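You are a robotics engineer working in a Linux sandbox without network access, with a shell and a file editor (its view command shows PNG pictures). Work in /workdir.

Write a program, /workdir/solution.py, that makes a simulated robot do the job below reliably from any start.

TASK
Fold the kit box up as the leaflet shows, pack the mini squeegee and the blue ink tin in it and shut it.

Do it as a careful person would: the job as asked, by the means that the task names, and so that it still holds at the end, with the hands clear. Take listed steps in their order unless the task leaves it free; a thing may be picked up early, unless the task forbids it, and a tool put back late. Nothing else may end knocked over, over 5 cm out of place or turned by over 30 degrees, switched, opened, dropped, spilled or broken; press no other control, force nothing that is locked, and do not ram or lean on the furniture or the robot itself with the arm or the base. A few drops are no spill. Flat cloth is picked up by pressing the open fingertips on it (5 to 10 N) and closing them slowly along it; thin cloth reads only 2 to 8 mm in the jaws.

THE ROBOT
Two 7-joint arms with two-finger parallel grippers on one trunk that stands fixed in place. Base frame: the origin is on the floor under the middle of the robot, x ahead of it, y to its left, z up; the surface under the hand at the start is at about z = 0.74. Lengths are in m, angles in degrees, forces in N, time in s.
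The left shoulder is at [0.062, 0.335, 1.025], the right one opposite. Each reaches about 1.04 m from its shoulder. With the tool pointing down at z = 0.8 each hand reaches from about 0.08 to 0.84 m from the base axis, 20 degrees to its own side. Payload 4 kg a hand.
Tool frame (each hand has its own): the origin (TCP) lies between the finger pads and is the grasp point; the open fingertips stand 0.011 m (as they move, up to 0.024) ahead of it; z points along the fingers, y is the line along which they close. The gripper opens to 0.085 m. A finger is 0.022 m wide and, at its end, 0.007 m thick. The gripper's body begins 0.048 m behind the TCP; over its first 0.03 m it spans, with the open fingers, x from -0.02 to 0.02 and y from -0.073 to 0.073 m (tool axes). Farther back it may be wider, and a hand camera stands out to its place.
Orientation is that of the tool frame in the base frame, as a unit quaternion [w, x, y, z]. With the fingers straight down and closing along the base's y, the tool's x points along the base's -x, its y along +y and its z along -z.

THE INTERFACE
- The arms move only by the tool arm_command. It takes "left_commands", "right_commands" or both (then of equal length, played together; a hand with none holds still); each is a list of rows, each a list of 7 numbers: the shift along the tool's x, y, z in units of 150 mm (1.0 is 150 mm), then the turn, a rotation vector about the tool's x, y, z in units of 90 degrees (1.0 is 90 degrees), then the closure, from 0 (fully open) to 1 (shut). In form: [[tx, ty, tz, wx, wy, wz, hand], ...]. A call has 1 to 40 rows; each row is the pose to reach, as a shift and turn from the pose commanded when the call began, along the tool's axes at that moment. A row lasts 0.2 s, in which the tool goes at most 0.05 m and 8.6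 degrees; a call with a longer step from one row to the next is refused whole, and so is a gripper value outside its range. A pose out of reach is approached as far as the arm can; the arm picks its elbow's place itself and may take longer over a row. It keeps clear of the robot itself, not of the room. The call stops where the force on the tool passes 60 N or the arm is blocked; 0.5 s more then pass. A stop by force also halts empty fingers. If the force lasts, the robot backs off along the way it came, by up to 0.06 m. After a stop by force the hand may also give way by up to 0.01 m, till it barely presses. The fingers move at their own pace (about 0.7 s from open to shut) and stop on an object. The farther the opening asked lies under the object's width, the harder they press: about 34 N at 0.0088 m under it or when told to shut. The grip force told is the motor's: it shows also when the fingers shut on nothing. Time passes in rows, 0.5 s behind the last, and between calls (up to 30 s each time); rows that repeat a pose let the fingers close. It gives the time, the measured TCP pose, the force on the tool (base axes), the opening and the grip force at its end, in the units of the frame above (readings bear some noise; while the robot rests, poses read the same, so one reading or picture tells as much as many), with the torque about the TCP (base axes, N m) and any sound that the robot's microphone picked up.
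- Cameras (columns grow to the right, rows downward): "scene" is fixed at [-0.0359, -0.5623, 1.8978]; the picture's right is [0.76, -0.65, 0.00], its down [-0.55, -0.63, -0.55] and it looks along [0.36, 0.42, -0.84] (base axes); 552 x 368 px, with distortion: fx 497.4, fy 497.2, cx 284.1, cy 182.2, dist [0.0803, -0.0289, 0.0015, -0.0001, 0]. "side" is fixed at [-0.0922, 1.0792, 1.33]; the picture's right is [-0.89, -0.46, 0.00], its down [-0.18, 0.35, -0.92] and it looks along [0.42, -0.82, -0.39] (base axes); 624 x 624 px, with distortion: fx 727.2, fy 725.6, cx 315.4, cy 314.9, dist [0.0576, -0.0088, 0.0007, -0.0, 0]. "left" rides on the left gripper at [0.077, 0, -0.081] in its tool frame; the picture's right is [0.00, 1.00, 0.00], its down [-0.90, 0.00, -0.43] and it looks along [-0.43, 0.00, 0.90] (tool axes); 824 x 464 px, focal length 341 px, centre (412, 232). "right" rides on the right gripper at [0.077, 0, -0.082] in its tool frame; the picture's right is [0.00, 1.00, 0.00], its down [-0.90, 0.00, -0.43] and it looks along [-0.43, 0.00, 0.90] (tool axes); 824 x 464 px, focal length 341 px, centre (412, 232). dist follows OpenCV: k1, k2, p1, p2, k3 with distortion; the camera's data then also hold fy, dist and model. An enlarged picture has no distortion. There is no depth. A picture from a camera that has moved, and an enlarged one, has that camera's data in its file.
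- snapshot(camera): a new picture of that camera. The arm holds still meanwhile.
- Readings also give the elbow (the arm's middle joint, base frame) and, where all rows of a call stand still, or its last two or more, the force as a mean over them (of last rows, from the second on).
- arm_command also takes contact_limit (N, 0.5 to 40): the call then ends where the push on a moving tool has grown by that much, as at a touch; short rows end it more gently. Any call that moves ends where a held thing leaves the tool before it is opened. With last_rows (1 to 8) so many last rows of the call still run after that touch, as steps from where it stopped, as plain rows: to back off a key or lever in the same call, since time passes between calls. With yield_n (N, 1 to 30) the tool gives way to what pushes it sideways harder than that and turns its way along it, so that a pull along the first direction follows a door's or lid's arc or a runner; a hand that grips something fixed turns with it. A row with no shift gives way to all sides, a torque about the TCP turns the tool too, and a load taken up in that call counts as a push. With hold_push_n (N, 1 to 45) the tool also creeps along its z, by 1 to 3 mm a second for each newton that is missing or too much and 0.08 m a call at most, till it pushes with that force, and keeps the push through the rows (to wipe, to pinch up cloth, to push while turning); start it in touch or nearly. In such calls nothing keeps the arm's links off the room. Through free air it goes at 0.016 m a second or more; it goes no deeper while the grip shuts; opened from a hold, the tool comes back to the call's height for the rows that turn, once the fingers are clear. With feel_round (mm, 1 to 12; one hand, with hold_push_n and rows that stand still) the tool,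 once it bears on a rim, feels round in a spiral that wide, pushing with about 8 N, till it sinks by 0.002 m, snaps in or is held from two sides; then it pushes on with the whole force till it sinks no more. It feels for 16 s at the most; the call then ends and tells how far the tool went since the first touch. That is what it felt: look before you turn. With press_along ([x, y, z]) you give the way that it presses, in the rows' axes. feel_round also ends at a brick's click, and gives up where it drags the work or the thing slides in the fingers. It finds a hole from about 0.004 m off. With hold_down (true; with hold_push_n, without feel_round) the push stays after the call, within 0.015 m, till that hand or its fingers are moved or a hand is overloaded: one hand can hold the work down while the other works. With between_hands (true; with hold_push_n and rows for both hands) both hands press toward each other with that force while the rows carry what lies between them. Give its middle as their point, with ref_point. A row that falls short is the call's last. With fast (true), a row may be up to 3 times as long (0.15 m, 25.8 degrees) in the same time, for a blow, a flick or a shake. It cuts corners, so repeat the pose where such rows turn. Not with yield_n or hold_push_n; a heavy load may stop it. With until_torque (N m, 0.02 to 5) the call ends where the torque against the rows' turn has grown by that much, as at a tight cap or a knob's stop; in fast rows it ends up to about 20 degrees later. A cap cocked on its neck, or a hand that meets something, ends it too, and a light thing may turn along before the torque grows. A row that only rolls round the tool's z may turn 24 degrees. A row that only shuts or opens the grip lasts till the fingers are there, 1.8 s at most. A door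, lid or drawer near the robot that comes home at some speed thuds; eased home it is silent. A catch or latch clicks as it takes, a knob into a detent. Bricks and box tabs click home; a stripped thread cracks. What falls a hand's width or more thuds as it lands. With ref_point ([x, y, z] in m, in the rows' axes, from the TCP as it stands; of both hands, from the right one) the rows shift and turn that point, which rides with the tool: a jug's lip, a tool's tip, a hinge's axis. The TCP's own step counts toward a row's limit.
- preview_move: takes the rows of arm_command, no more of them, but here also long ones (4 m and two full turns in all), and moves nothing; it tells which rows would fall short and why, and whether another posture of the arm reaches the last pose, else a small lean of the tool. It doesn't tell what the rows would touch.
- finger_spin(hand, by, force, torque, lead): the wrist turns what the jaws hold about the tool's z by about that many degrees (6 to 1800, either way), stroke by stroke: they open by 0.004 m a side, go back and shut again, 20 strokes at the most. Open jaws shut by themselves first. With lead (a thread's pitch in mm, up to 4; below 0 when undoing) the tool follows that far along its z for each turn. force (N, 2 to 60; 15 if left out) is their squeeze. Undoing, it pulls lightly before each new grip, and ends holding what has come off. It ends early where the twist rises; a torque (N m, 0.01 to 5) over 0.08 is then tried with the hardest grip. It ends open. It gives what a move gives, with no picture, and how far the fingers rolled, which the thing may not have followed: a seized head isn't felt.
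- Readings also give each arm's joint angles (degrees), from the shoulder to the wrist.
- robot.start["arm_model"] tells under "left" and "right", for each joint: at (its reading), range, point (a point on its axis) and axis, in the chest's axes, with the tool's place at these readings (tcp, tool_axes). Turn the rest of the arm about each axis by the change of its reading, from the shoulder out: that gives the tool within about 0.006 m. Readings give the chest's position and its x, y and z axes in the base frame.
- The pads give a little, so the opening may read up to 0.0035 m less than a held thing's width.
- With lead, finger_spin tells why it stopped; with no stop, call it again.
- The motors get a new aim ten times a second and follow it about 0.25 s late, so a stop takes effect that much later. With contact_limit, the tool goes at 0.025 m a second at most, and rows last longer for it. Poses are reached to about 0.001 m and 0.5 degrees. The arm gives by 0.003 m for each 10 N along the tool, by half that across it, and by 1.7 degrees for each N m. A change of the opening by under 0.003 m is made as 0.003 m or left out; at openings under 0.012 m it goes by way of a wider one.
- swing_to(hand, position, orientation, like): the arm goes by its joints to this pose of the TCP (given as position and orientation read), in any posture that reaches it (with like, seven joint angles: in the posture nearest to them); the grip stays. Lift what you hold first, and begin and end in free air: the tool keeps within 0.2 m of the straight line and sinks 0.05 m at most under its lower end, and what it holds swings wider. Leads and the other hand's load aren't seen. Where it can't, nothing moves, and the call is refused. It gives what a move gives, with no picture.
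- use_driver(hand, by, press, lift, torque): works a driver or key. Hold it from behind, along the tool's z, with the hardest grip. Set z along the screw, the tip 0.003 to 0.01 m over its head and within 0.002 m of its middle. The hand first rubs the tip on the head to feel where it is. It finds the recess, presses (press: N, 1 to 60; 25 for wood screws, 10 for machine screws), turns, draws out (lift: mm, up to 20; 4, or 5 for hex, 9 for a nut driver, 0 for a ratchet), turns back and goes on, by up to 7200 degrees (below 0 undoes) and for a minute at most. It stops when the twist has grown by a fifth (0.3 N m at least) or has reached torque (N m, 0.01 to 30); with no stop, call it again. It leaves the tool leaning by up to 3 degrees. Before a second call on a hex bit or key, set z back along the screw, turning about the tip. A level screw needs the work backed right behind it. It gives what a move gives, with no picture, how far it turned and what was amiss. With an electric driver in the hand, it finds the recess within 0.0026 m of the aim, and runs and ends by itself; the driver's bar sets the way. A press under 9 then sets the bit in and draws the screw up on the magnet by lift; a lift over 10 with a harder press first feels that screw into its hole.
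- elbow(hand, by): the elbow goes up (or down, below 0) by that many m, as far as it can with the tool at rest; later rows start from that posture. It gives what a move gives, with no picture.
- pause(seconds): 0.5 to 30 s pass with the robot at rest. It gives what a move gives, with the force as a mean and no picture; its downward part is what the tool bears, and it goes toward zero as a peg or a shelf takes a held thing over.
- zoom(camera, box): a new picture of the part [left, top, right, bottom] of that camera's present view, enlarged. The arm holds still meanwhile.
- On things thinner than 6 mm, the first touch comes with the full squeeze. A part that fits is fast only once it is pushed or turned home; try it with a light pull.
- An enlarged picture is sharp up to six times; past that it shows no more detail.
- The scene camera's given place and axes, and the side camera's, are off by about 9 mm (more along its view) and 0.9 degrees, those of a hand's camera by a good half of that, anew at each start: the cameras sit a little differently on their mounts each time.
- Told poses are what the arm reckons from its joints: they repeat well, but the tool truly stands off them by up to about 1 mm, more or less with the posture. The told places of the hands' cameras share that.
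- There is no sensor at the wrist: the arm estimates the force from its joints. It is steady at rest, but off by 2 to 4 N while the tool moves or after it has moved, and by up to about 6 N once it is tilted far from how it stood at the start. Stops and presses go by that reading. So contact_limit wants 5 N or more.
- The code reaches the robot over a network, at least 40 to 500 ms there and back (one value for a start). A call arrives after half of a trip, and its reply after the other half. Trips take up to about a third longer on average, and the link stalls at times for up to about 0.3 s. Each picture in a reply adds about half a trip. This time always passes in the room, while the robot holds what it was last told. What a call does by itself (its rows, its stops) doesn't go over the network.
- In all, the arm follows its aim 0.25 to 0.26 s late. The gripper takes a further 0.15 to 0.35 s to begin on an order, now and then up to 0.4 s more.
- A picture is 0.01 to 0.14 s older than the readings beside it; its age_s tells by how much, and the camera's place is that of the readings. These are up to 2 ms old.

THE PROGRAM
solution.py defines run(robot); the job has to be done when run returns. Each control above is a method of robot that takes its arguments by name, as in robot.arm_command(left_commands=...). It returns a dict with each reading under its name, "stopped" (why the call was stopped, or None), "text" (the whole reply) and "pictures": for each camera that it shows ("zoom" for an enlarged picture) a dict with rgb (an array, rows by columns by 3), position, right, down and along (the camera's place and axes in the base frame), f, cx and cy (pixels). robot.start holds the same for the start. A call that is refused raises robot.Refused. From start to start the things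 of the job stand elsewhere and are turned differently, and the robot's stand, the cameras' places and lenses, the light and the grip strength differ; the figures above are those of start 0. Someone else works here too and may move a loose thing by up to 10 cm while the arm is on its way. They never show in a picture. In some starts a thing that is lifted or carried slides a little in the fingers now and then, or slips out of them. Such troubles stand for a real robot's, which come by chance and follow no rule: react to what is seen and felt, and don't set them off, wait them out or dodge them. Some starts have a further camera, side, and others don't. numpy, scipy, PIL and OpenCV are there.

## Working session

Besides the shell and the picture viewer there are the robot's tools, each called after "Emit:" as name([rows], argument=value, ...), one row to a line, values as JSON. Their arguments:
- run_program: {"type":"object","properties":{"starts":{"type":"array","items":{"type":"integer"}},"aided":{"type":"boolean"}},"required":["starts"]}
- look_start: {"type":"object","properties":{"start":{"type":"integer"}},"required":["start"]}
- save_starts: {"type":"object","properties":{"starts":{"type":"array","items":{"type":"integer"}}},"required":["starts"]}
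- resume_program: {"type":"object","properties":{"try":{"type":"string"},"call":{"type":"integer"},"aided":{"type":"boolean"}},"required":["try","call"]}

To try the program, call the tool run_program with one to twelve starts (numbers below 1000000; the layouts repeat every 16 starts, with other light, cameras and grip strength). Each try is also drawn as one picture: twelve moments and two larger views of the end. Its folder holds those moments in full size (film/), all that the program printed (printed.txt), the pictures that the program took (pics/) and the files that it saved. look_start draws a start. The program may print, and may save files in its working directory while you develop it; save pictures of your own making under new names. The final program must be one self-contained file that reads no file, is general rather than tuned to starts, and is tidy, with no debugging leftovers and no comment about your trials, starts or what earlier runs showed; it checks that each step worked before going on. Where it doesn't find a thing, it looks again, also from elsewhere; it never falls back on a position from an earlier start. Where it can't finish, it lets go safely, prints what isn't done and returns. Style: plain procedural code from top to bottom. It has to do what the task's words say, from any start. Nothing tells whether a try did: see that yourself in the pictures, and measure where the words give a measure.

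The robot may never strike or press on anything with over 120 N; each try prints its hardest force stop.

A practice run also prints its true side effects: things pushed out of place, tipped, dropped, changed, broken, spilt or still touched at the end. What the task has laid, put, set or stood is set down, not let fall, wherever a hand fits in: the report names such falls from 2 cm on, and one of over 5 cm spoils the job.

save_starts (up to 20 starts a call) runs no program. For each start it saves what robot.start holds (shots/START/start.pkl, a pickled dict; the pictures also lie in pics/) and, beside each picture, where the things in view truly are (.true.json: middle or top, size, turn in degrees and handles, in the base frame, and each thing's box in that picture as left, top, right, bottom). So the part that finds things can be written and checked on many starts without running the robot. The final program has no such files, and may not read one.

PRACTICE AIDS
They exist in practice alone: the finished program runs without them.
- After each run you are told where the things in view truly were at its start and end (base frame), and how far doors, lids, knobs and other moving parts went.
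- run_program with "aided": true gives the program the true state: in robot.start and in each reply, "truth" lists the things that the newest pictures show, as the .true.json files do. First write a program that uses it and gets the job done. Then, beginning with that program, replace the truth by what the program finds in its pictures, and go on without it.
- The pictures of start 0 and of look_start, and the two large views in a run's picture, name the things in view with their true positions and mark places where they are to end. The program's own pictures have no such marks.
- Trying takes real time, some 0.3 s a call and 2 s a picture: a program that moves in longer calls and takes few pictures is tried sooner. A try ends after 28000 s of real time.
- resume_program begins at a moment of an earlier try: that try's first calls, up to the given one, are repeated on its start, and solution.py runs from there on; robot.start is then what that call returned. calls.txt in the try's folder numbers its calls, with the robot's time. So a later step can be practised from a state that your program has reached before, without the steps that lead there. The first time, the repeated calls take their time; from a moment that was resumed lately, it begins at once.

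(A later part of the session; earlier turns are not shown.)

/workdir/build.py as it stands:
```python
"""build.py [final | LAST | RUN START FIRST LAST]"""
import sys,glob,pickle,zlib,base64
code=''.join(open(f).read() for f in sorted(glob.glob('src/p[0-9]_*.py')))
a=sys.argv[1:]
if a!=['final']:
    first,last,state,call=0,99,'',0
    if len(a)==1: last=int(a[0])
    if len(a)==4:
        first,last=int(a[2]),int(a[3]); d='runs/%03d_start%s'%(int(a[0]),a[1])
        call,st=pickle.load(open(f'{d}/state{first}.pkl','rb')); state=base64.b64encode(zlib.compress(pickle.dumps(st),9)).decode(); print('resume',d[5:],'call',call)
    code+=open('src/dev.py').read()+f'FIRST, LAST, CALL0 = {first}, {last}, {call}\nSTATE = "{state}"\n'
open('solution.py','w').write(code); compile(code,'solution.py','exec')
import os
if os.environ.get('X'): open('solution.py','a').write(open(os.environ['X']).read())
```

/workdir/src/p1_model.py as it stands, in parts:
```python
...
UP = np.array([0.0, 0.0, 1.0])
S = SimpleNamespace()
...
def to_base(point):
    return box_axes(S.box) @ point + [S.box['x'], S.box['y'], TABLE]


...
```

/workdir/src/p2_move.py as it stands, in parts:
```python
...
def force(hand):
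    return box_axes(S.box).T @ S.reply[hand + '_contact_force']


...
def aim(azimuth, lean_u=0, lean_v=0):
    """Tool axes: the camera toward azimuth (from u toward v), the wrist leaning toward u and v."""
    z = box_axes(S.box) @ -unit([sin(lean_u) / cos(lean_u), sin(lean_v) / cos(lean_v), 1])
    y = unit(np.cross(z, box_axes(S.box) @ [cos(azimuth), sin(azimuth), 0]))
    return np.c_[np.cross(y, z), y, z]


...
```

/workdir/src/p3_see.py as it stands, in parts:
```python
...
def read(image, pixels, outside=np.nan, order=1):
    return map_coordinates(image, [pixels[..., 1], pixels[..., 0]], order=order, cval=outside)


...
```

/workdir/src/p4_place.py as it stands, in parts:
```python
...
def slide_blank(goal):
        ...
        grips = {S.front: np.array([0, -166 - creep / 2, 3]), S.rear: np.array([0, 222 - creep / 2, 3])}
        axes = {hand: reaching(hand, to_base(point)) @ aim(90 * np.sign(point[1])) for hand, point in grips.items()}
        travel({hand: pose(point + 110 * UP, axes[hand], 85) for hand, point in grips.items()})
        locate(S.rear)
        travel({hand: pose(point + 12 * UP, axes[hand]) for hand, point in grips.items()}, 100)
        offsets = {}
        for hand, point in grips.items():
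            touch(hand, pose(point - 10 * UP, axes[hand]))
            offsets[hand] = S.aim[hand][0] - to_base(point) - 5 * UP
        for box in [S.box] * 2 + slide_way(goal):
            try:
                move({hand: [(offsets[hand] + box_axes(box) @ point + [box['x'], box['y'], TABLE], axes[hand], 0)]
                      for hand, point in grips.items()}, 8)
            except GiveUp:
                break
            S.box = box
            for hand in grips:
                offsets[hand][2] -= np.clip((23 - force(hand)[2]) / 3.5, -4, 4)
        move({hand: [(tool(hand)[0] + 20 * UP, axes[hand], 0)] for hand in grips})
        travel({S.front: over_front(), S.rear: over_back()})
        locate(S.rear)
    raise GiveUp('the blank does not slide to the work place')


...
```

View /workdir/runs/061_start1/film.png

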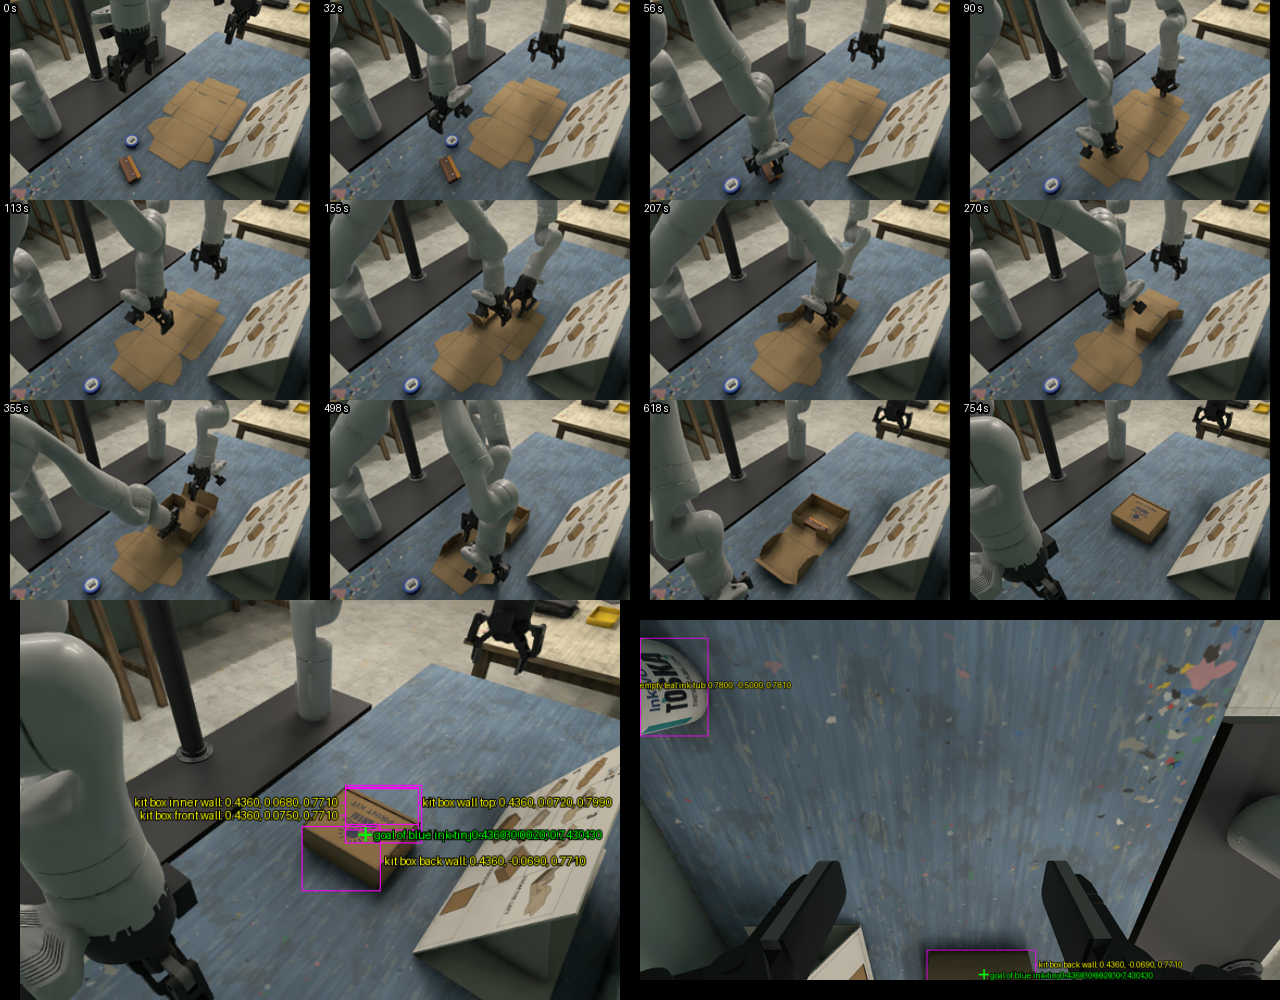

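```bash
cd /workdir && cat runs/061_start1/log.txt | cut -c1-200; for s in 3 4 6; do echo == $s; grep -n "slide_blank" runs/055_start$s/moves.txt | grep -i -B6 "force" | cut -c1-190 | head -20; done
```

```text
273 t=644 STEP 7 shut_lid
277 t=653 hold         112/1 (437.9 4.3 1.1) err 1.5 0.7 -0.0 front=85/90 top=90/91 inner=90/88 flap=56/56 s-=91/? w-=101/100 e--=84/? e-+=87/86 s+=91/90 w+=101/100 e+-=84/90 e++=78/88
281 t=660 hold         116/1 (437.7 4.2 1.1) err 1.3 0.6 -0.1 e--=84/90
307 t=740 inspect_lid  274/0 (437.2 2.9 0.5) err 1.4 -0.4 0.4 front=90/90 top=87/92 back=87/88 lid=92/92 flap=88/88 s-=83/90 e-+=83/90 w+=98/?
311 t=754 END clicks 2
== 3
34:43 81.2 travel:307 slide_blank:667 left [  0.2 235.7 122.7] [ 1.  -1.4 -1.5] 85.3 [  8  34  13  97  -9  51 -57] 
35:43 81.2 travel:307 slide_blank:667 right [  17.5 -196.3  153.9] [ 1.  -0.6  1. ] 85.3 [  21   26  -25  106   14   50 -144] 
36:44 82.9 travel:307 slide_blank:667 left [  0.2 235.8 122.6] [ 1.1 -1.5 -2.4] 85.3 [  8  34  13  96  -9  51 -57] 
37:44 82.9 travel:307 slide_blank:667 right [  -0.1 -151.6  121.8] [ 2.1 -0.8  0.9] 85.3 [  37   31  -10  102    7   47 -164] 
38:46 86.7 travel:307 slide_blank:669 left [  0.2 236.   38.6] [ 2.4 -1.9 -1.7] 0.0 [  7  42  11 100 -12  39 -55] 
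39:46 86.7 travel:307 slide_blank:669 right [   0.2 -151.    38.2] [1.8 0.4 1.4] 0.0 [  44   40    0  107    0   34 -157] 
40:47 88.8 touch:253 slide_blank:672 right [  -0.2 -151.9   27.1] [ 2.6 -1.   2.4] 0.0 [  44   41    1  107    0   32 -157] stopped in row 7 (right hand): the force on the to
41:48 91.1 touch:253 slide_blank:672 left [  0.3 236.1  27. ] [ 1.  -1.2  0.1] 0.0 [  7  44  11 100 -12  37 -55] stopped in row 7 (left hand): the force on the too
--
50:53 97.4 slide_blank:676 left [ -4.3 223.9  26.5] [ 8.2  9.1 19.4] 0.0 [ 10  41  11 108 -14  30 -57] 
51:53 97.4 slide_blank:676 right [  13.6 -164.5   26.6] [-3.1  5.9 21.7] 0.0 [  38   40    0  111   -1   29 -151] 
52:54 99.1 slide_blank:676 left [ -4.3 224.2  26.6] [ 8.3 10.8 23.5] 0.0 [ 13  40  11 112 -14  28 -59] 
53:54 99.1 slide_blank:676 right [  12.1 -163.5   26.5] [-3.   7.8 22.1] 0.0 [  35   39    0  112    0   28 -148] 
54:55 100.7 slide_blank:676 left [ -5.4 222.8  26.5] [ 6.9  9.9 22.8] 0.0 [ 15  38  11 115 -15  26 -60] 
55:55 100.7 slide_blank:676 right [  11.5 -163.1   26.5] [-3.8  5.4 23.3] 0.0 [  32   39    0  114    0   27 -146] 
56:56 102.0 slide_blank:676 left [  9.1 239.6  27.2] [1.1 0.3 0.3] 0.0 [ 16  38  11 116 -15  25 -60] stopped in row 2 (left hand): the force on the too
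57:56 102.0 slide_blank:676 right [   2.6 -147.2   27.1] [ 1.9 -0.3  1.5] 0.0 [  32   38    0  114    0   27 -145] stopped in row 2 (left hand): the force on the too
--
60:58 105.3 travel:307 slide_blank:684 left [ -0.3 169.9 139.2] [0.5 0.4 0.5] 85.3 [ 32  26  19 108 -11  48 -88] 
61:58 105.3 travel:307 slide_blank:684 right [   0.1 -169.9  139. ] [ 0.7 -1.1  1.2] 84.7 [  27   24   -4  110    2   45 -130] 
== 4
37:47 88.1 travel:307 slide_blank:667 left [ -0.1 239.5 122.7] [-0.3 -1.4  0.3] 85.1 [-10  16  33 132 -14  37 -64] 
38:47 88.1 travel:307 slide_blank:667 right [  -1.3 -148.   123.3] [-0.2 -0.1 -0.4] 85.1 [  46   53  -10   58    8   70 -117] 
39:49 91.4 travel:307 slide_blank:669 left [ -0.2 240.   38.6] [-0.5  0.1  0.1] 0.0 [-23  30  20 137 -31  18 -48] 
40:49 91.4 travel:307 slide_blank:669 right [  -1.  -147.6   39.2] [ 0.9 -0.4 -1.4] 0.0 [  46   59  -10   62   10   60 -118] 
41:50 93.5 touch:253 slide_blank:672 right [  -1.2 -148.1   26.6] [-0.1 -0.3  1.5] 0.0 [  46   60  -10   62   10   59 -118] stopped in row 7 (right hand): the force on the to
42:51 95.6 touch:253 slide_blank:672 left [ -0.5 239.8  26.7] [-0.3  0.9  0.1] 0.0 [-26  32  16 138 -33  16 -46] stopped in row 7 (left hand): the force on the too
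--
51:56 101.4 slide_blank:676 left [  6.6 218.   26.2] [-3.5 11.4 24.8] 0.0 [-14  32  18 137 -36  16 -54] 
52:56 101.4 slide_blank:676 right [  -6.2 -166.5   26.1] [ 3.4  5.9 18.1] 0.0 [  42   55  -10   74   10   50 -116] 
53:57 103.0 slide_blank:676 left [  7.4 216.8  26.2] [-2.9  9.  24.2] 0.0 [ -7  33  20 136 -36  18 -59] 
54:57 103.0 slide_blank:676 right [  -4.7 -166.2   25.9] [ 3.   6.6 20.4] 0.0 [  40   53  -10   79   10   47 -114] 
55:58 104.5 slide_blank:676 left [  7.8 216.5  26.3] [-3.7  8.6 22. ] 0.0 [ -1  33  21 134 -37  19 -64] 
56:58 104.5 slide_blank:676 right [  -3.2 -165.5   26. ] [ 4.4  7.5 21.5] 0.0 [  38   51  -10   84   10   44 -112] 
57:59 105.6 slide_blank:676 left [  1.6 240.3  26.8] [ 0.3 -1.5  1.3] 0.0 [  0  33  22 134 -37  20 -65] stopped in row 2 (left hand): the force on the too
58:59 105.6 slide_blank:676 right [   4.9 -140.9   26.7] [-0.5 -0.9 -0.1] 0.0 [  38   50   -9   84   10   44 -112] stopped in row 2 (left hand): the force on the too
--
61:61 108.6 travel:307 slide_blank:684 left [ -0.3 170.3 139.7] [ 0.2 -0.7 -0.6] 85.1 [ 27  16  36 127 -14  41 -89] 
62:61 108.6 travel:307 slide_blank:684 right [   0.2 -170.5  140. ] [ 0.2 -0.9  0. ] 85.1 [  36   40   -8   80    6   60 -117] 
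63:63 110.8 travel:307 slide_blank:667 left [ -1.5 241.  122.6] [ 0.6 -1.1  0.6] 85.1 [ 11  17  38 131 -18  36 -71] 
64:63 110.8 travel:307 slide_blank:667 right [   0.6 -148.6  121.9] [-0.4 -0.7 -1.2] 85.1 [  39   45   -8   74    6   61 -118] 
== 6
33:39 75.8 travel:307 slide_blank:667 left [  -0.6 -183.5  122.9] [-2.  -0.  -1.4] 85.1 [ 10  38  29  92 -21  56 -24] 
34:39 75.8 travel:307 slide_blank:667 right [ 46.8 229.4 154.4] [-0.2 -0.2 -0.8] 85.1 [ 21  45 -61  94  42  67 114] 
35:40 77.4 travel:307 slide_blank:667 left [  -0.7 -183.6  122.9] [-0.9  0.2 -0.6] 85.1 [ 10  38  29  92 -21  56 -24] 
36:40 77.4 travel:307 slide_blank:667 right [  0.1 203.6 123. ] [0.5 0.6 0. ] 85.1 [ 28  53 -62  90  49  68 130] 
37:42 80.8 travel:307 slide_blank:669 left [  -0.9 -183.2   37.9] [-1.1 -1.   1.6] 0.0 [  7  46  25  96 -26  44 -20] 
38:42 80.8 travel:307 slide_blank:669 right [  0.1 204.2  38.1] [ 0.1  0.2 -0.1] 0.0 [ 30  60 -57  94  56  60 125] 
39:43 82.8 touch:253 slide_blank:672 left [  -0.3 -183.1   27. ] [-2.   0.5  1.6] 0.0 [  7  47  24  96 -26  43 -20] stopped in row 7 (left hand): the force on the too
40:44 84.8 touch:253 slide_blank:672 right [  0.1 204.6  26.8] [0.4 0.3 1.5] 0.0 [ 30  60 -56  94  57  58 124] stopped in row 7 (right hand): the force on the to
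--
47:48 88.9 slide_blank:676 left [   5.2 -171.9   26.6] [-1.8 -4.  18.2] 0.0 [  8  46  24  98 -27  41 -21] 
48:48 88.9 slide_blank:676 right [ 21.7 214.4  26.4] [-9.7 -6.2 17.3] 0.0 [ 26  59 -56  98  59  55 125] 
49:49 90.5 slide_blank:676 left [   5.4 -172.1   26.7] [-1.8 -5.3 21.8] 0.0 [ 10  46  24 100 -27  40 -22] 
50:49 90.5 slide_blank:676 right [ 19.2 213.5  26.5] [-10.6  -8.1  21.2] 0.0 [ 22  58 -56 102  60  53 126] 
51:50 92.2 slide_blank:676 left [   4.8 -170.    26.6] [-2.2 -4.2 21. ] 0.0 [ 12  45  24 102 -27  38 -23] 
52:50 92.2 slide_blank:676 right [ 18.6 213.8  26.5] [-10.9  -8.2  21.6] 0.0 [ 18  57 -56 105  60  52 128] 
53:51 93.5 slide_blank:676 left [   4.1 -181.3   27.1] [-0.6  0.2  1.7] 0.0 [ 13  44  24 103 -27  38 -24] stopped in row 4 (right hand): the force on the to
54:51 93.5 slide_blank:676 right [  5.3 204.7  26.9] [0.3 1.  1.1] 0.0 [ 16  56 -56 106  60  52 129] stopped in row 4 (right hand): the force on the to
--
63:56 106.4 travel:307 slide_blank:684 left [   0.2 -169.8  138.8] [-0.6 -0.3  1.6] 85.1 [ 20  33  32  99 -21  54 -40] 
64:56 106.4 travel:307 slide_blank:684 right [  0.1 170.5 139.4] [-0.5 -0.3 -0.3] 85.1 [  67   33   24   96  -16   54 -156] 
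```

```bash
cd /workdir && for s in 3 4 6; do echo == $s; grep -n "slide_blank" runs/055_start$s/log.txt | cut -c1-330 | head -12; grep -i "force" runs/055_start$s/calls.txt | head -3 | cut -c1-300; done; ls runs/055_start3; sed -n 52,58p runs/055_start3/calls.txt | cut -c1-400
```

```text
== 3
13: 45 t=83 slide_blank  93/0 (439.8 115.1 -23.8) err 0.5 -0.6 -0.1
14: 56 t=101 >> slide_blank:676 ['stopped in row 2 (left hand): the force on the tool passed its limit at 60 N (the readings are from after the stop); the commanded pose is now the mea']
15: 59 t=105 slide_blank  120/0 (427.5 61.6 -13.7) err 0.4 -0.9 -0.0
16: 61 t=108 slide_blank  97/0 (427.1 62.2 -13.8) err 0.1 -0.3 -0.1
17: 73 t=127 slide_blank  118/0 (420.6 16.8 -4.7) err 0.0 -0.4 -0.1
18: 75 t=129 slide_blank  95/0 (420.6 16.8 -4.7) err -0.0 -0.5 -0.1
19: 85 t=145 slide_blank  111/0 (420.7 6.5 -2.4) err -0.3 -0.9 -0.1
== 4
14: 48 t=88 slide_blank  52/0 (390.5 287.7 28.0) err 0.2 0.9 0.1
15: 59 t=104 >> slide_blank:676 ['stopped in row 2 (left hand): the force on the tool passed its limit at 60 N (the readings are from after the stop); the commanded pose is now the mea']
16: 62 t=109 slide_blank  94/0 (420.8 201.2 20.4) err 0.6 0.6 0.1
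17: 64 t=111 slide_blank  78/0 (420.8 201.6 20.4) err 0.6 1.0 0.1
18: 81 t=136 slide_blank  110/0 (472.1 38.9 4.9) err 0.1 0.5 0.0
19: 83 t=139 slide_blank  93/0 (472.5 39.4 4.9) err 0.5 1.0 0.1
20: 94 t=155 slide_blank  107/0 (474.4 11.8 1.8) err 0.4 0.4 0.0
== 6
11: 41 t=77 slide_blank  87/3 (434.1 260.5 -40.2) err -0.9 0.2 -0.0
12: 51 t=92 >> slide_blank:676 ['stopped in row 4 (right hand): the force on the tool passed its limit at 60 N (the readings are from after the stop); the commanded pose is now the me']
13: 57 t=106 slide_blank  109/0 (439.6 201.7 -31.2) err -0.3 -0.3 -0.1
14: 59 t=108 slide_blank  92/1 (439.6 202.0 -31.2) err -0.3 -0.0 -0.1
15: 72 t=126 >> slide_blank:676 ['stopped in row 3 (left hand): the force on the tool passed its limit at 60 N (the readings are from after the stop); the commanded pose is now the mea']
16: 75 t=130 slide_blank  106/3 (444.9 90.7 -13.9) err -0.1 0.0 -0.1
17: 77 t=132 slide_blank  104/3 (444.7 90.5 -13.9) err -0.4 -0.2 -0.0
18: 90 t=151 slide_blank  109/5 (449.0 18.9 -3.3) err -0.1 0.2 -0.0
19: 92 t=152 slide_blank  94/11 (449.1 18.6 -3.3) err 0.0 -0.0 -0.0
20:102 t=166 slide_blank  106/6 (449.8 6.1 -1.1) err -0.3 -0.1 -0.1
calls.txt
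film
film.png
log.txt
looks.pkl
map.png
moves.txt
pics
printed.txt
solution.py
state0.pkl
state1.pkl
state2.pkl
state3.pkl
state4.pkl
state5.pkl
state6.pkl
state7.pkl
state8.pkl
52 95.8 s arm_command
53 97.4 s arm_command
54 99.1 s arm_command
55 100.7 s arm_command
56 102.0 s arm_command
57 103.1 s arm_command
58 105.3 s arm_command
```

```bash
cd /workdir && grep -l "slide_blank" runs/*/moves.txt | while read f; do grep "slide_blank" $f | grep -v "touch:" | grep "stopped in row" | awk -v f=$f '{print f, $0}' | cut -c1-200; done | head -60
```

```text
runs/031_start4/moves.txt 53 126.9 slide_blank:634 left [ 36.6 179.5  26.7] [-0.9 -1.7  3.2] 0.0 [ 20  56  71 127 -63  58 -26] stopped in row 8 (left hand): the force on the too
runs/031_start4/moves.txt 53 126.9 slide_blank:634 right [  10.  -118.    26.6] [ 0.8 -0.5 -0.6] 0.0 [  47   62  -12   56   12   62 -120] stopped in row 8 (left hand): the force on the too
runs/032_start4/moves.txt 43 85.0 slide_blank:642 left [123.8 142.4  26.8] [ 0.4 -1.1  3.1] 0.0 [ -4  42  25 110 -26  39 -72] stopped in row 16 (left hand): the force on the to
runs/032_start4/moves.txt 43 85.0 slide_blank:642 right [  18.  -119.2   26.3] [-0.1 -0.4  1.7] 0.0 [  42   65  -26   54   26   64 -127] stopped in row 16 (left hand): the force on the to
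runs/032_start6/moves.txt 30 67.0 slide_blank:642 left [57.8 39.9 27.1] [-0.7  1.1 -0.3] 0.0 [ 37  40  25 113 -29  32 -42] stopped in row 30 (left hand): the force on the to
runs/032_start6/moves.txt 30 67.0 slide_blank:642 right [239.6 258.   27.1] [ 0.2 -0.1  2.2] 0.0 [  1  53 -49 104  54  48 153] stopped in row 30 (left hand): the force on the to
runs/048_start1/moves.txt 52 89.6 slide_blank:672 left [-31.  -55.6  27.1] [-0.2 -0.1  1.9] 0.0 [ 34  39  19 116 -24  28 -90] stopped in row 2 (right hand): the force on the to
runs/048_start1/moves.txt 52 89.6 slide_blank:672 right [-47.7 356.   27. ] [-0.8  2.4  1.7] 0.0 [  11   38   -7  117    9   25 -112] stopped in row 2 (right hand): the force on the to
runs/048_start12/moves.txt 54 101.9 slide_blank:672 left [-15.  177.4  26.1] [0.8 0.6 3.1] 0.0 [ 17  40  22 112 -27  30 -60] stopped in row 2 (left hand): the force on the too
runs/048_start12/moves.txt 54 101.9 slide_blank:672 right [  26.5 -235.9   26.7] [-0.5  0.7  1.5] 0.0 [  30   43    1  102   -2   34 -124] stopped in row 2 (left hand): the force on the too
runs/055_start3/moves.txt 56 102.0 slide_blank:676 left [  9.1 239.6  27.2] [1.1 0.3 0.3] 0.0 [ 16  38  11 116 -15  25 -60] stopped in row 2 (left hand): the force on the too
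runs/055_start3/moves.txt 56 102.0 slide_blank:676 right [   2.6 -147.2   27.1] [ 1.9 -0.3  1.5] 0.0 [  32   38    0  114    0   27 -145] stopped in row 2 (left hand): the force on the too
runs/055_start4/moves.txt 59 105.6 slide_blank:676 left [  1.6 240.3  26.8] [ 0.3 -1.5  1.3] 0.0 [  0  33  22 134 -37  20 -65] stopped in row 2 (left hand): the force on the too
runs/055_start4/moves.txt 59 105.6 slide_blank:676 right [   4.9 -140.9   26.7] [-0.5 -0.9 -0.1] 0.0 [  38   50   -9   84   10   44 -112] stopped in row 2 (left hand): the force on the too
runs/055_start6/moves.txt 51 93.5 slide_blank:676 left [   4.1 -181.3   27.1] [-0.6  0.2  1.7] 0.0 [ 13  44  24 103 -27  38 -24] stopped in row 4 (right hand): the force on the to
runs/055_start6/moves.txt 51 93.5 slide_blank:676 right [  5.3 204.7  26.9] [0.3 1.  1.1] 0.0 [ 16  56 -56 106  60  52 129] stopped in row 4 (right hand): the force on the to
runs/055_start6/moves.txt 72 127.6 slide_blank:676 left [   4.6 -181.9   27. ] [-1.3 -0.2  2.2] 0.0 [ 29  42  26 111 -31  33 -42] stopped in row 3 (left hand): the force on the too
runs/055_start6/moves.txt 72 127.6 slide_blank:676 right [  3.6 201.2  27.3] [-0.3 -0.7  0.6] 0.0 [  40   38   16  115  -22   28 -129] stopped in row 3 (left hand): the force on the too
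```

```bash
cd /workdir && python3 - <<'E'
s=open('src/p4_place.py').read()
s=s.replace("offsets[hand] = S.aim[hand][0] - to_base(point) - 5 * UP","offsets[hand] = S.aim[hand][0] - to_base(point) - 3 * UP")
s=s.replace("np.clip((23 - force(hand)[2]) / 3.5, -4, 4)","np.clip((13 - force(hand)[2]) / 3.5, -3, 3)")
open('src/p4_place.py','w').write(s)
E
python3 build.py 0
```

```text
(no output)
```

Emit:
run_program(starts=[3,4,6], aided=true)

```text
start 3: the program ran to its end; ended at 131 s after 73 calls; force stops 0; side effects: none; picture: runs/062_start3/film.png
truly, at the start (base frame, m): kit box middle [0.439, 0.116, 0.741], turned -24.0 degrees; mini squeegee middle [0.322, -0.205, 0.748], turned 167.0 degrees; kit box inside top [0.44, 0.117, 0.743], turned -24.0 degrees; blue ink tin middle [0.471, -0.19, 0.748], turned 46.0 degrees; kit box back wall middle [0.48, 0.208, 0.741], turned to -0.0 degrees (shut 90.0, open 0.0); kit box right back ear middle [0.584, 0.159, 0.741], turned to 0.0 degrees (shut 90.0, open 0.0); kit box lid middle [0.518, 0.296, 0.741], turned to 0.0 degrees (shut 90.0, open 0.0); kit box right side middle [0.545, 0.069, 0.741], turned to -0.0 degrees (shut 90.0, open 0.0); kit box right lid wing middle [0.614, 0.257, 0.741], turned to 0.0 degrees (shut 90.0, open 0.0); box leaflet middle [0.745, 0.218, 0.873], turned -99.0 degrees; kit box left back ear middle [0.373, 0.252, 0.741], turned to 0.0 degrees (shut 90.0, open 0.0); kit box left lid wing middle [0.424, 0.34, 0.741], turned to 0.0 degrees (shut 90.0, open 0.0); kit box left side middle [0.333, 0.162, 0.741], turned to -0.0 degrees (shut 90.0, open 0.0); kit box lid flap middle [0.554, 0.379, 0.741], turned to -0.0 degrees (shut 90.0, open 0.0); kit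 box front wall middle [0.399, 0.023, 0.741], turned to -0.0 degrees (shut 90.0, open 0.0); kit box right front ear middle [0.506, -0.02, 0.741], turned to -0.0 degrees (shut 90.0, open 0.0)
truly, at the end (base frame, m): kit box middle [0.417, 0.011, 0.742], turned -4.0 degrees; mini squeegee middle [0.369, -0.282, 0.748], turned -171.0 degrees; kit box inside top [0.417, 0.012, 0.743], turned -4.0 degrees; blue ink tin middle [0.492, -0.256, 0.748], turned 35.0 degrees; kit box lid flap middle [0.435, 0.297, 0.742], turned to 0.2 degrees (shut 90.0, open 0.0); kit box lid middle [0.429, 0.207, 0.741], turned to 0.0 degrees (shut 90.0, open 0.0); kit box right lid wing middle [0.533, 0.203, 0.742], turned to 0.6 degrees (shut 90.0, open 0.0); kit box left lid wing middle [0.326, 0.217, 0.742], turned to 0.3 degrees (shut 90.0, open 0.0); box leaflet middle [0.745, 0.218, 0.873], turned -99.0 degrees; kit box inner wall middle [0.406, -0.154, 0.741], turned to 0.1 degrees (shut 90.0, open 0.0); lid middle [0.83, -0.4, 0.821], turned -85.0 degrees; kit box wall top middle [0.408, -0.122, 0.742], turned to -0.1 degrees (shut 90.0, open 0.0); kit box back wall middle [0.423, 0.111, 0.742], turned to -0.0 degrees (shut 90.0, open 0.0); empty teal ink tub middle [0.83, -0.4, 0.781], turned -85.0 degrees; kit box right back ear middle [0.538, 0.101, 0.742], turned to 0.0 degrees (shut 90.0, open 0.0); kit box right front ear middle [0.525, -0.094, 0.742], turned to 0.1 degrees (shut 90.0, open 0.0)
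truly, parts that move: kit box back wall turns from 90 (shut) to 0 (open) degrees: -0 at the start, -0.1 to -0 on the way, -0 at the end; kit box right back ear turns from 90 (shut) to 0 (open) degrees: 0 at the start, 0 to 0 on the way, 0 at the end; kit box lid turns from 90 (shut) to 0 (open) degrees: 0 at the start, 0 to 0 on the way, 0 at the end; kit box right side turns from 90 (shut) to 0 (open) degrees: -0 at the start, -0 to 0.1 on the way, 0.1 at the end; kit box right lid wing turns from 90 (shut) to 0 (open) degrees: 0 at the start, 0 to 0.6 on the way, 0.6 at the end; kit box left back ear turns from 90 (shut) to 0 (open) degrees: 0 at the start, 0 to 0.1 on the way, 0.1 at the end; kit box left lid wing turns from 90 (shut) to 0 (open) degrees: 0 at the start, 0 to 0.3 on the way, 0.3 at the end; kit box left side turns from 90 (shut) to 0 (open) degrees: -0 at the start, -0 to 0.1 on the way, 0.1 at the end
The box is folded, packed and shut.

start 4: the program ran to its end; ended at 174 s after 106 calls; force stops 0; side effects: none; picture: runs/062_start4/film.png
truly, at the start (base frame, m): kit box middle [0.39, 0.287, 0.741], turned 28.0 degrees; mini squeegee middle [0.497, 0.011, 0.748], turned 145.0 degrees; kit box inside top [0.389, 0.288, 0.743], turned 28.0 degrees; blue ink tin middle [0.28, -0.041, 0.748], turned 1.0 degrees; kit box right back ear middle [0.447, 0.427, 0.741], turned to 0.0 degrees (shut 90.0, open 0.0); kit box right lid wing middle [0.388, 0.512, 0.741], turned to 0.0 degrees (shut 90.0, open 0.0); kit box right side middle [0.492, 0.341, 0.741], turned to -0.0 degrees (shut 90.0, open 0.0); kit box back wall middle [0.343, 0.376, 0.741], turned to -0.0 degrees (shut 90.0, open 0.0); kit box lid middle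 [0.298, 0.46, 0.741], turned to -0.0 degrees (shut 90.0, open 0.0); kit box lid flap middle [0.256, 0.54, 0.741], turned to 0.0 degrees (shut 90.0, open 0.0); kit box right front ear middle [0.538, 0.255, 0.741], turned to -0.0 degrees (shut 90.0, open 0.0); lid middle [0.83, -0.3, 0.821], turned -85.0 degrees; kit box left lid wing middle [0.205, 0.414, 0.741], turned to 0.0 degrees (shut 90.0, open 0.0); kit box left back ear middle [0.243, 0.319, 0.741], turned to 0.0 degrees (shut 90.0, open 0.0); kit box front wall middle [0.437, 0.198, 0.741], turned to -0.0 degrees (shut 90.0, open 0.0); box leaflet middle [0.786, 0.313, 0.873], turned -84.0 degrees
truly, at the end (base frame, m): kit box middle [0.475, 0.007, 0.742], turned 2.0 degrees; mini squeegee middle [0.638, -0.208, 0.748], turned -168.0 degrees; kit box inside top [0.475, 0.009, 0.743], turned 2.0 degrees; blue ink tin middle [0.363, -0.248, 0.748], turned -38.0 degrees; kit box lid flap middle [0.466, 0.294, 0.742], turned to 0.3 degrees (shut 90.0, open 0.0); kit box lid middle [0.469, 0.203, 0.741], turned to 0.0 degrees (shut 90.0, open 0.0); kit box right lid wing middle [0.573, 0.21, 0.742], turned to 0.3 degrees (shut 90.0, open 0.0); kit box left lid wing middle [0.365, 0.204, 0.742], turned to 1.0 degrees (shut 90.0, open 0.0); box leaflet middle [0.786, 0.313, 0.873], turned -84.0 degrees; kit box inner wall middle [0.48, -0.158, 0.742], turned to 0.1 degrees (shut 90.0, open 0.0); kit box wall top middle [0.479, -0.126, 0.742], turned to -0.1 degrees (shut 90.0, open 0.0); kit box back wall middle [0.472, 0.108, 0.742], turned to -0.0 degrees (shut 90.0, open 0.0); lid middle [0.83, -0.3, 0.821], turned -85.0 degrees; kit box front wall middle [0.478, -0.093, 0.742], turned to 0.0 degrees (shut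 90.0, open 0.0); kit box right back ear middle [0.587, 0.108, 0.742], turned to 0.2 degrees (shut 90.0, open 0.0); kit box left back ear middle [0.356, 0.101, 0.742], turned to 0.1 degrees (shut 90.0, open 0.0)
truly, parts that move: kit box right back ear turns from 90 (shut) to 0 (open) degrees: 0 at the start, 0 to 0.2 on the way, 0.2 at the end; kit box right lid wing turns from 90 (shut) to 0 (open) degrees: 0 at the start, 0 to 0.3 on the way, 0.3 at the end; kit box right side turns from 90 (shut) to 0 (open) degrees: -0 at the start, -0 to 0.1 on the way, 0.1 at the end; kit box back wall turns from 90 (shut) to 0 (open) degrees: -0 at the start, -0.1 to -0 on the way, -0 at the end; kit box lid turns from 90 (shut) to 0 (open) degrees: -0 at the start, -0 to 0.1 on the way, 0 at the end; kit box lid flap turns from 90 (shut) to 0 (open) degrees: 0 at the start, 0 to 0.3 on the way, 0.3 at the end; kit box right front ear turns from 90 (shut) to 0 (open) degrees: -0 at the start, -0 to 0.1 on the way, 0.1 at the end; kit box left lid wing turns from 90 (shut) to 0 (open) degrees: 0 at the start, 0 to 1 on the way, 1 at the end
The box is folded, packed and shut.

start 6: the program ran to its end; ended at 140 s after 82 calls; force stops 0; side effects: none; picture: runs/062_start6/film.png
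truly, at the start (base frame, m): kit box middle [0.435, 0.26, 0.741], turned 140.0 degrees; mini squeegee middle [0.245, -0.172, 0.748], turned -110.0 degrees; kit box inside top [0.434, 0.259, 0.743], turned 140.0 degrees; blue ink tin middle [0.381, -0.071, 0.748], turned 98.0 degrees; kit box inner wall middle [0.541, 0.387, 0.741], turned to -0.0 degrees (shut 90.0, open 0.0); kit box right front ear middle [0.409, 0.409, 0.741], turned to -0.0 degrees (shut 90.0, open 0.0); kit box wall top middle [0.521, 0.362, 0.741], turned to -0.0 degrees (shut 90.0, open 0.0); kit box front wall middle [0.5, 0.338, 0.741], turned to -0.0 degrees (shut 90.0, open 0.0); kit box right side middle [0.346, 0.335, 0.741], turned to -0.0 degrees (shut 90.0, open 0.0); kit box left lid wing middle [0.386, 0.041, 0.741], turned to 0.0 degrees (shut 90.0, open 0.0); kit box left front ear middle [0.586, 0.261, 0.741], turned to -0.0 degrees (shut 90.0, open 0.0); kit box left back ear middle [0.46, 0.111, 0.741], turned to 0.0 degrees (shut 90.0, open 0.0); kit box left side middle [0.523, 0.186, 0.741], turned to -0.0 degrees (shut 90.0, open 0.0); kit box right back ear middle [0.284, 0.26, 0.741], turned to 0.0 degrees (shut 90.0, open 0.0); box leaflet middle [0.744, 0.209, 0.873], turned -90.0 degrees; kit box back wall middle [0.37, 0.183, 0.741], turned to -0.0 degrees (shut 90.0, open 0.0)
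truly, at the end (base frame, m): kit box middle [0.444, 0.011, 0.742], turned 178.0 degrees; mini squeegee middle [0.495, -0.398, 0.748], turned 172.0 degrees; kit box inside top [0.444, 0.009, 0.743], turned 178.0 degrees; blue ink tin middle [0.379, -0.372, 0.748], turned 56.0 degrees; kit box lid flap middle [0.432, -0.276, 0.742], turned to 0.3 degrees (shut 90.0, open 0.0); lid middle [0.78, -0.4, 0.821], turned -85.0 degrees; kit box left lid wing middle [0.54, -0.193, 0.742], turned to 0.5 degrees (shut 90.0, open 0.0); kit box lid middle [0.436, -0.185, 0.741], turned to 0.0 degrees (shut 90.0, open 0.0); kit box inner wall middle [0.451, 0.176, 0.742], turned to 0.1 degrees (shut 90.0, open 0.0); empty teal ink tub middle [0.78, -0.4, 0.781], turned -85.0 degrees; kit box right lid wing middle [0.332, -0.184, 0.742], turned to 0.3 degrees (shut 90.0, open 0.0); kit box wall top middle [0.449, 0.144, 0.742], turned to -0.1 degrees (shut 90.0, open 0.0); box leaflet middle [0.744, 0.209, 0.873], turned -90.0 degrees; kit box front wall middle [0.448, 0.112, 0.742], turned to 0.0 degrees (shut 90.0, open 0.0); kit box left front ear middle [0.563, 0.104, 0.742], turned to 0.1 degrees (shut 90.0, open 0.0); kit box back wall middle [0.44, -0.09, 0.742], turned to -0.1 degrees (shut 90.0, open 0.0)
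truly, parts that move: kit box inner wall turns from 90 (shut) to 0 (open) degrees: -0 at the start, -0 to 0.5 on the way, 0.1 at the end; kit box right front ear turns from 90 (shut) to 0 (open) degrees: -0 at the start, -0 to -0 on the way, 0 at the end; kit box wall top turns from 90 (shut) to 0 (open) degrees: -0 at the start, -0.3 to 0.1 on the way, -0.1 at the end; kit box front wall turns from 90 (shut) to 0 (open) degrees: -0 at the start, -0.1 to -0 on the way, 0 at the end; kit box right side turns from 90 (shut) to 0 (open) degrees: -0 at the start, -0 to -0 on the way, 0 at the end; kit box left lid wing turns from 90 (shut) to 0 (open) degrees: 0 at the start, 0 to 0.5 on the way, 0.5 at the end; kit box left front ear turns from 90 (shut) to 0 (open) degrees: -0 at the start, -0 to 0.1 on the way, 0.1 at the end; kit box left back ear turns from 90 (shut) to 0 (open) degrees: 0 at the start, 0 to 0.1 on the way, 0.1 at the end
The box is folded, packed and shut.
```

```bash
cd /workdir && python3 build.py 99
```

```text
(no output)
```

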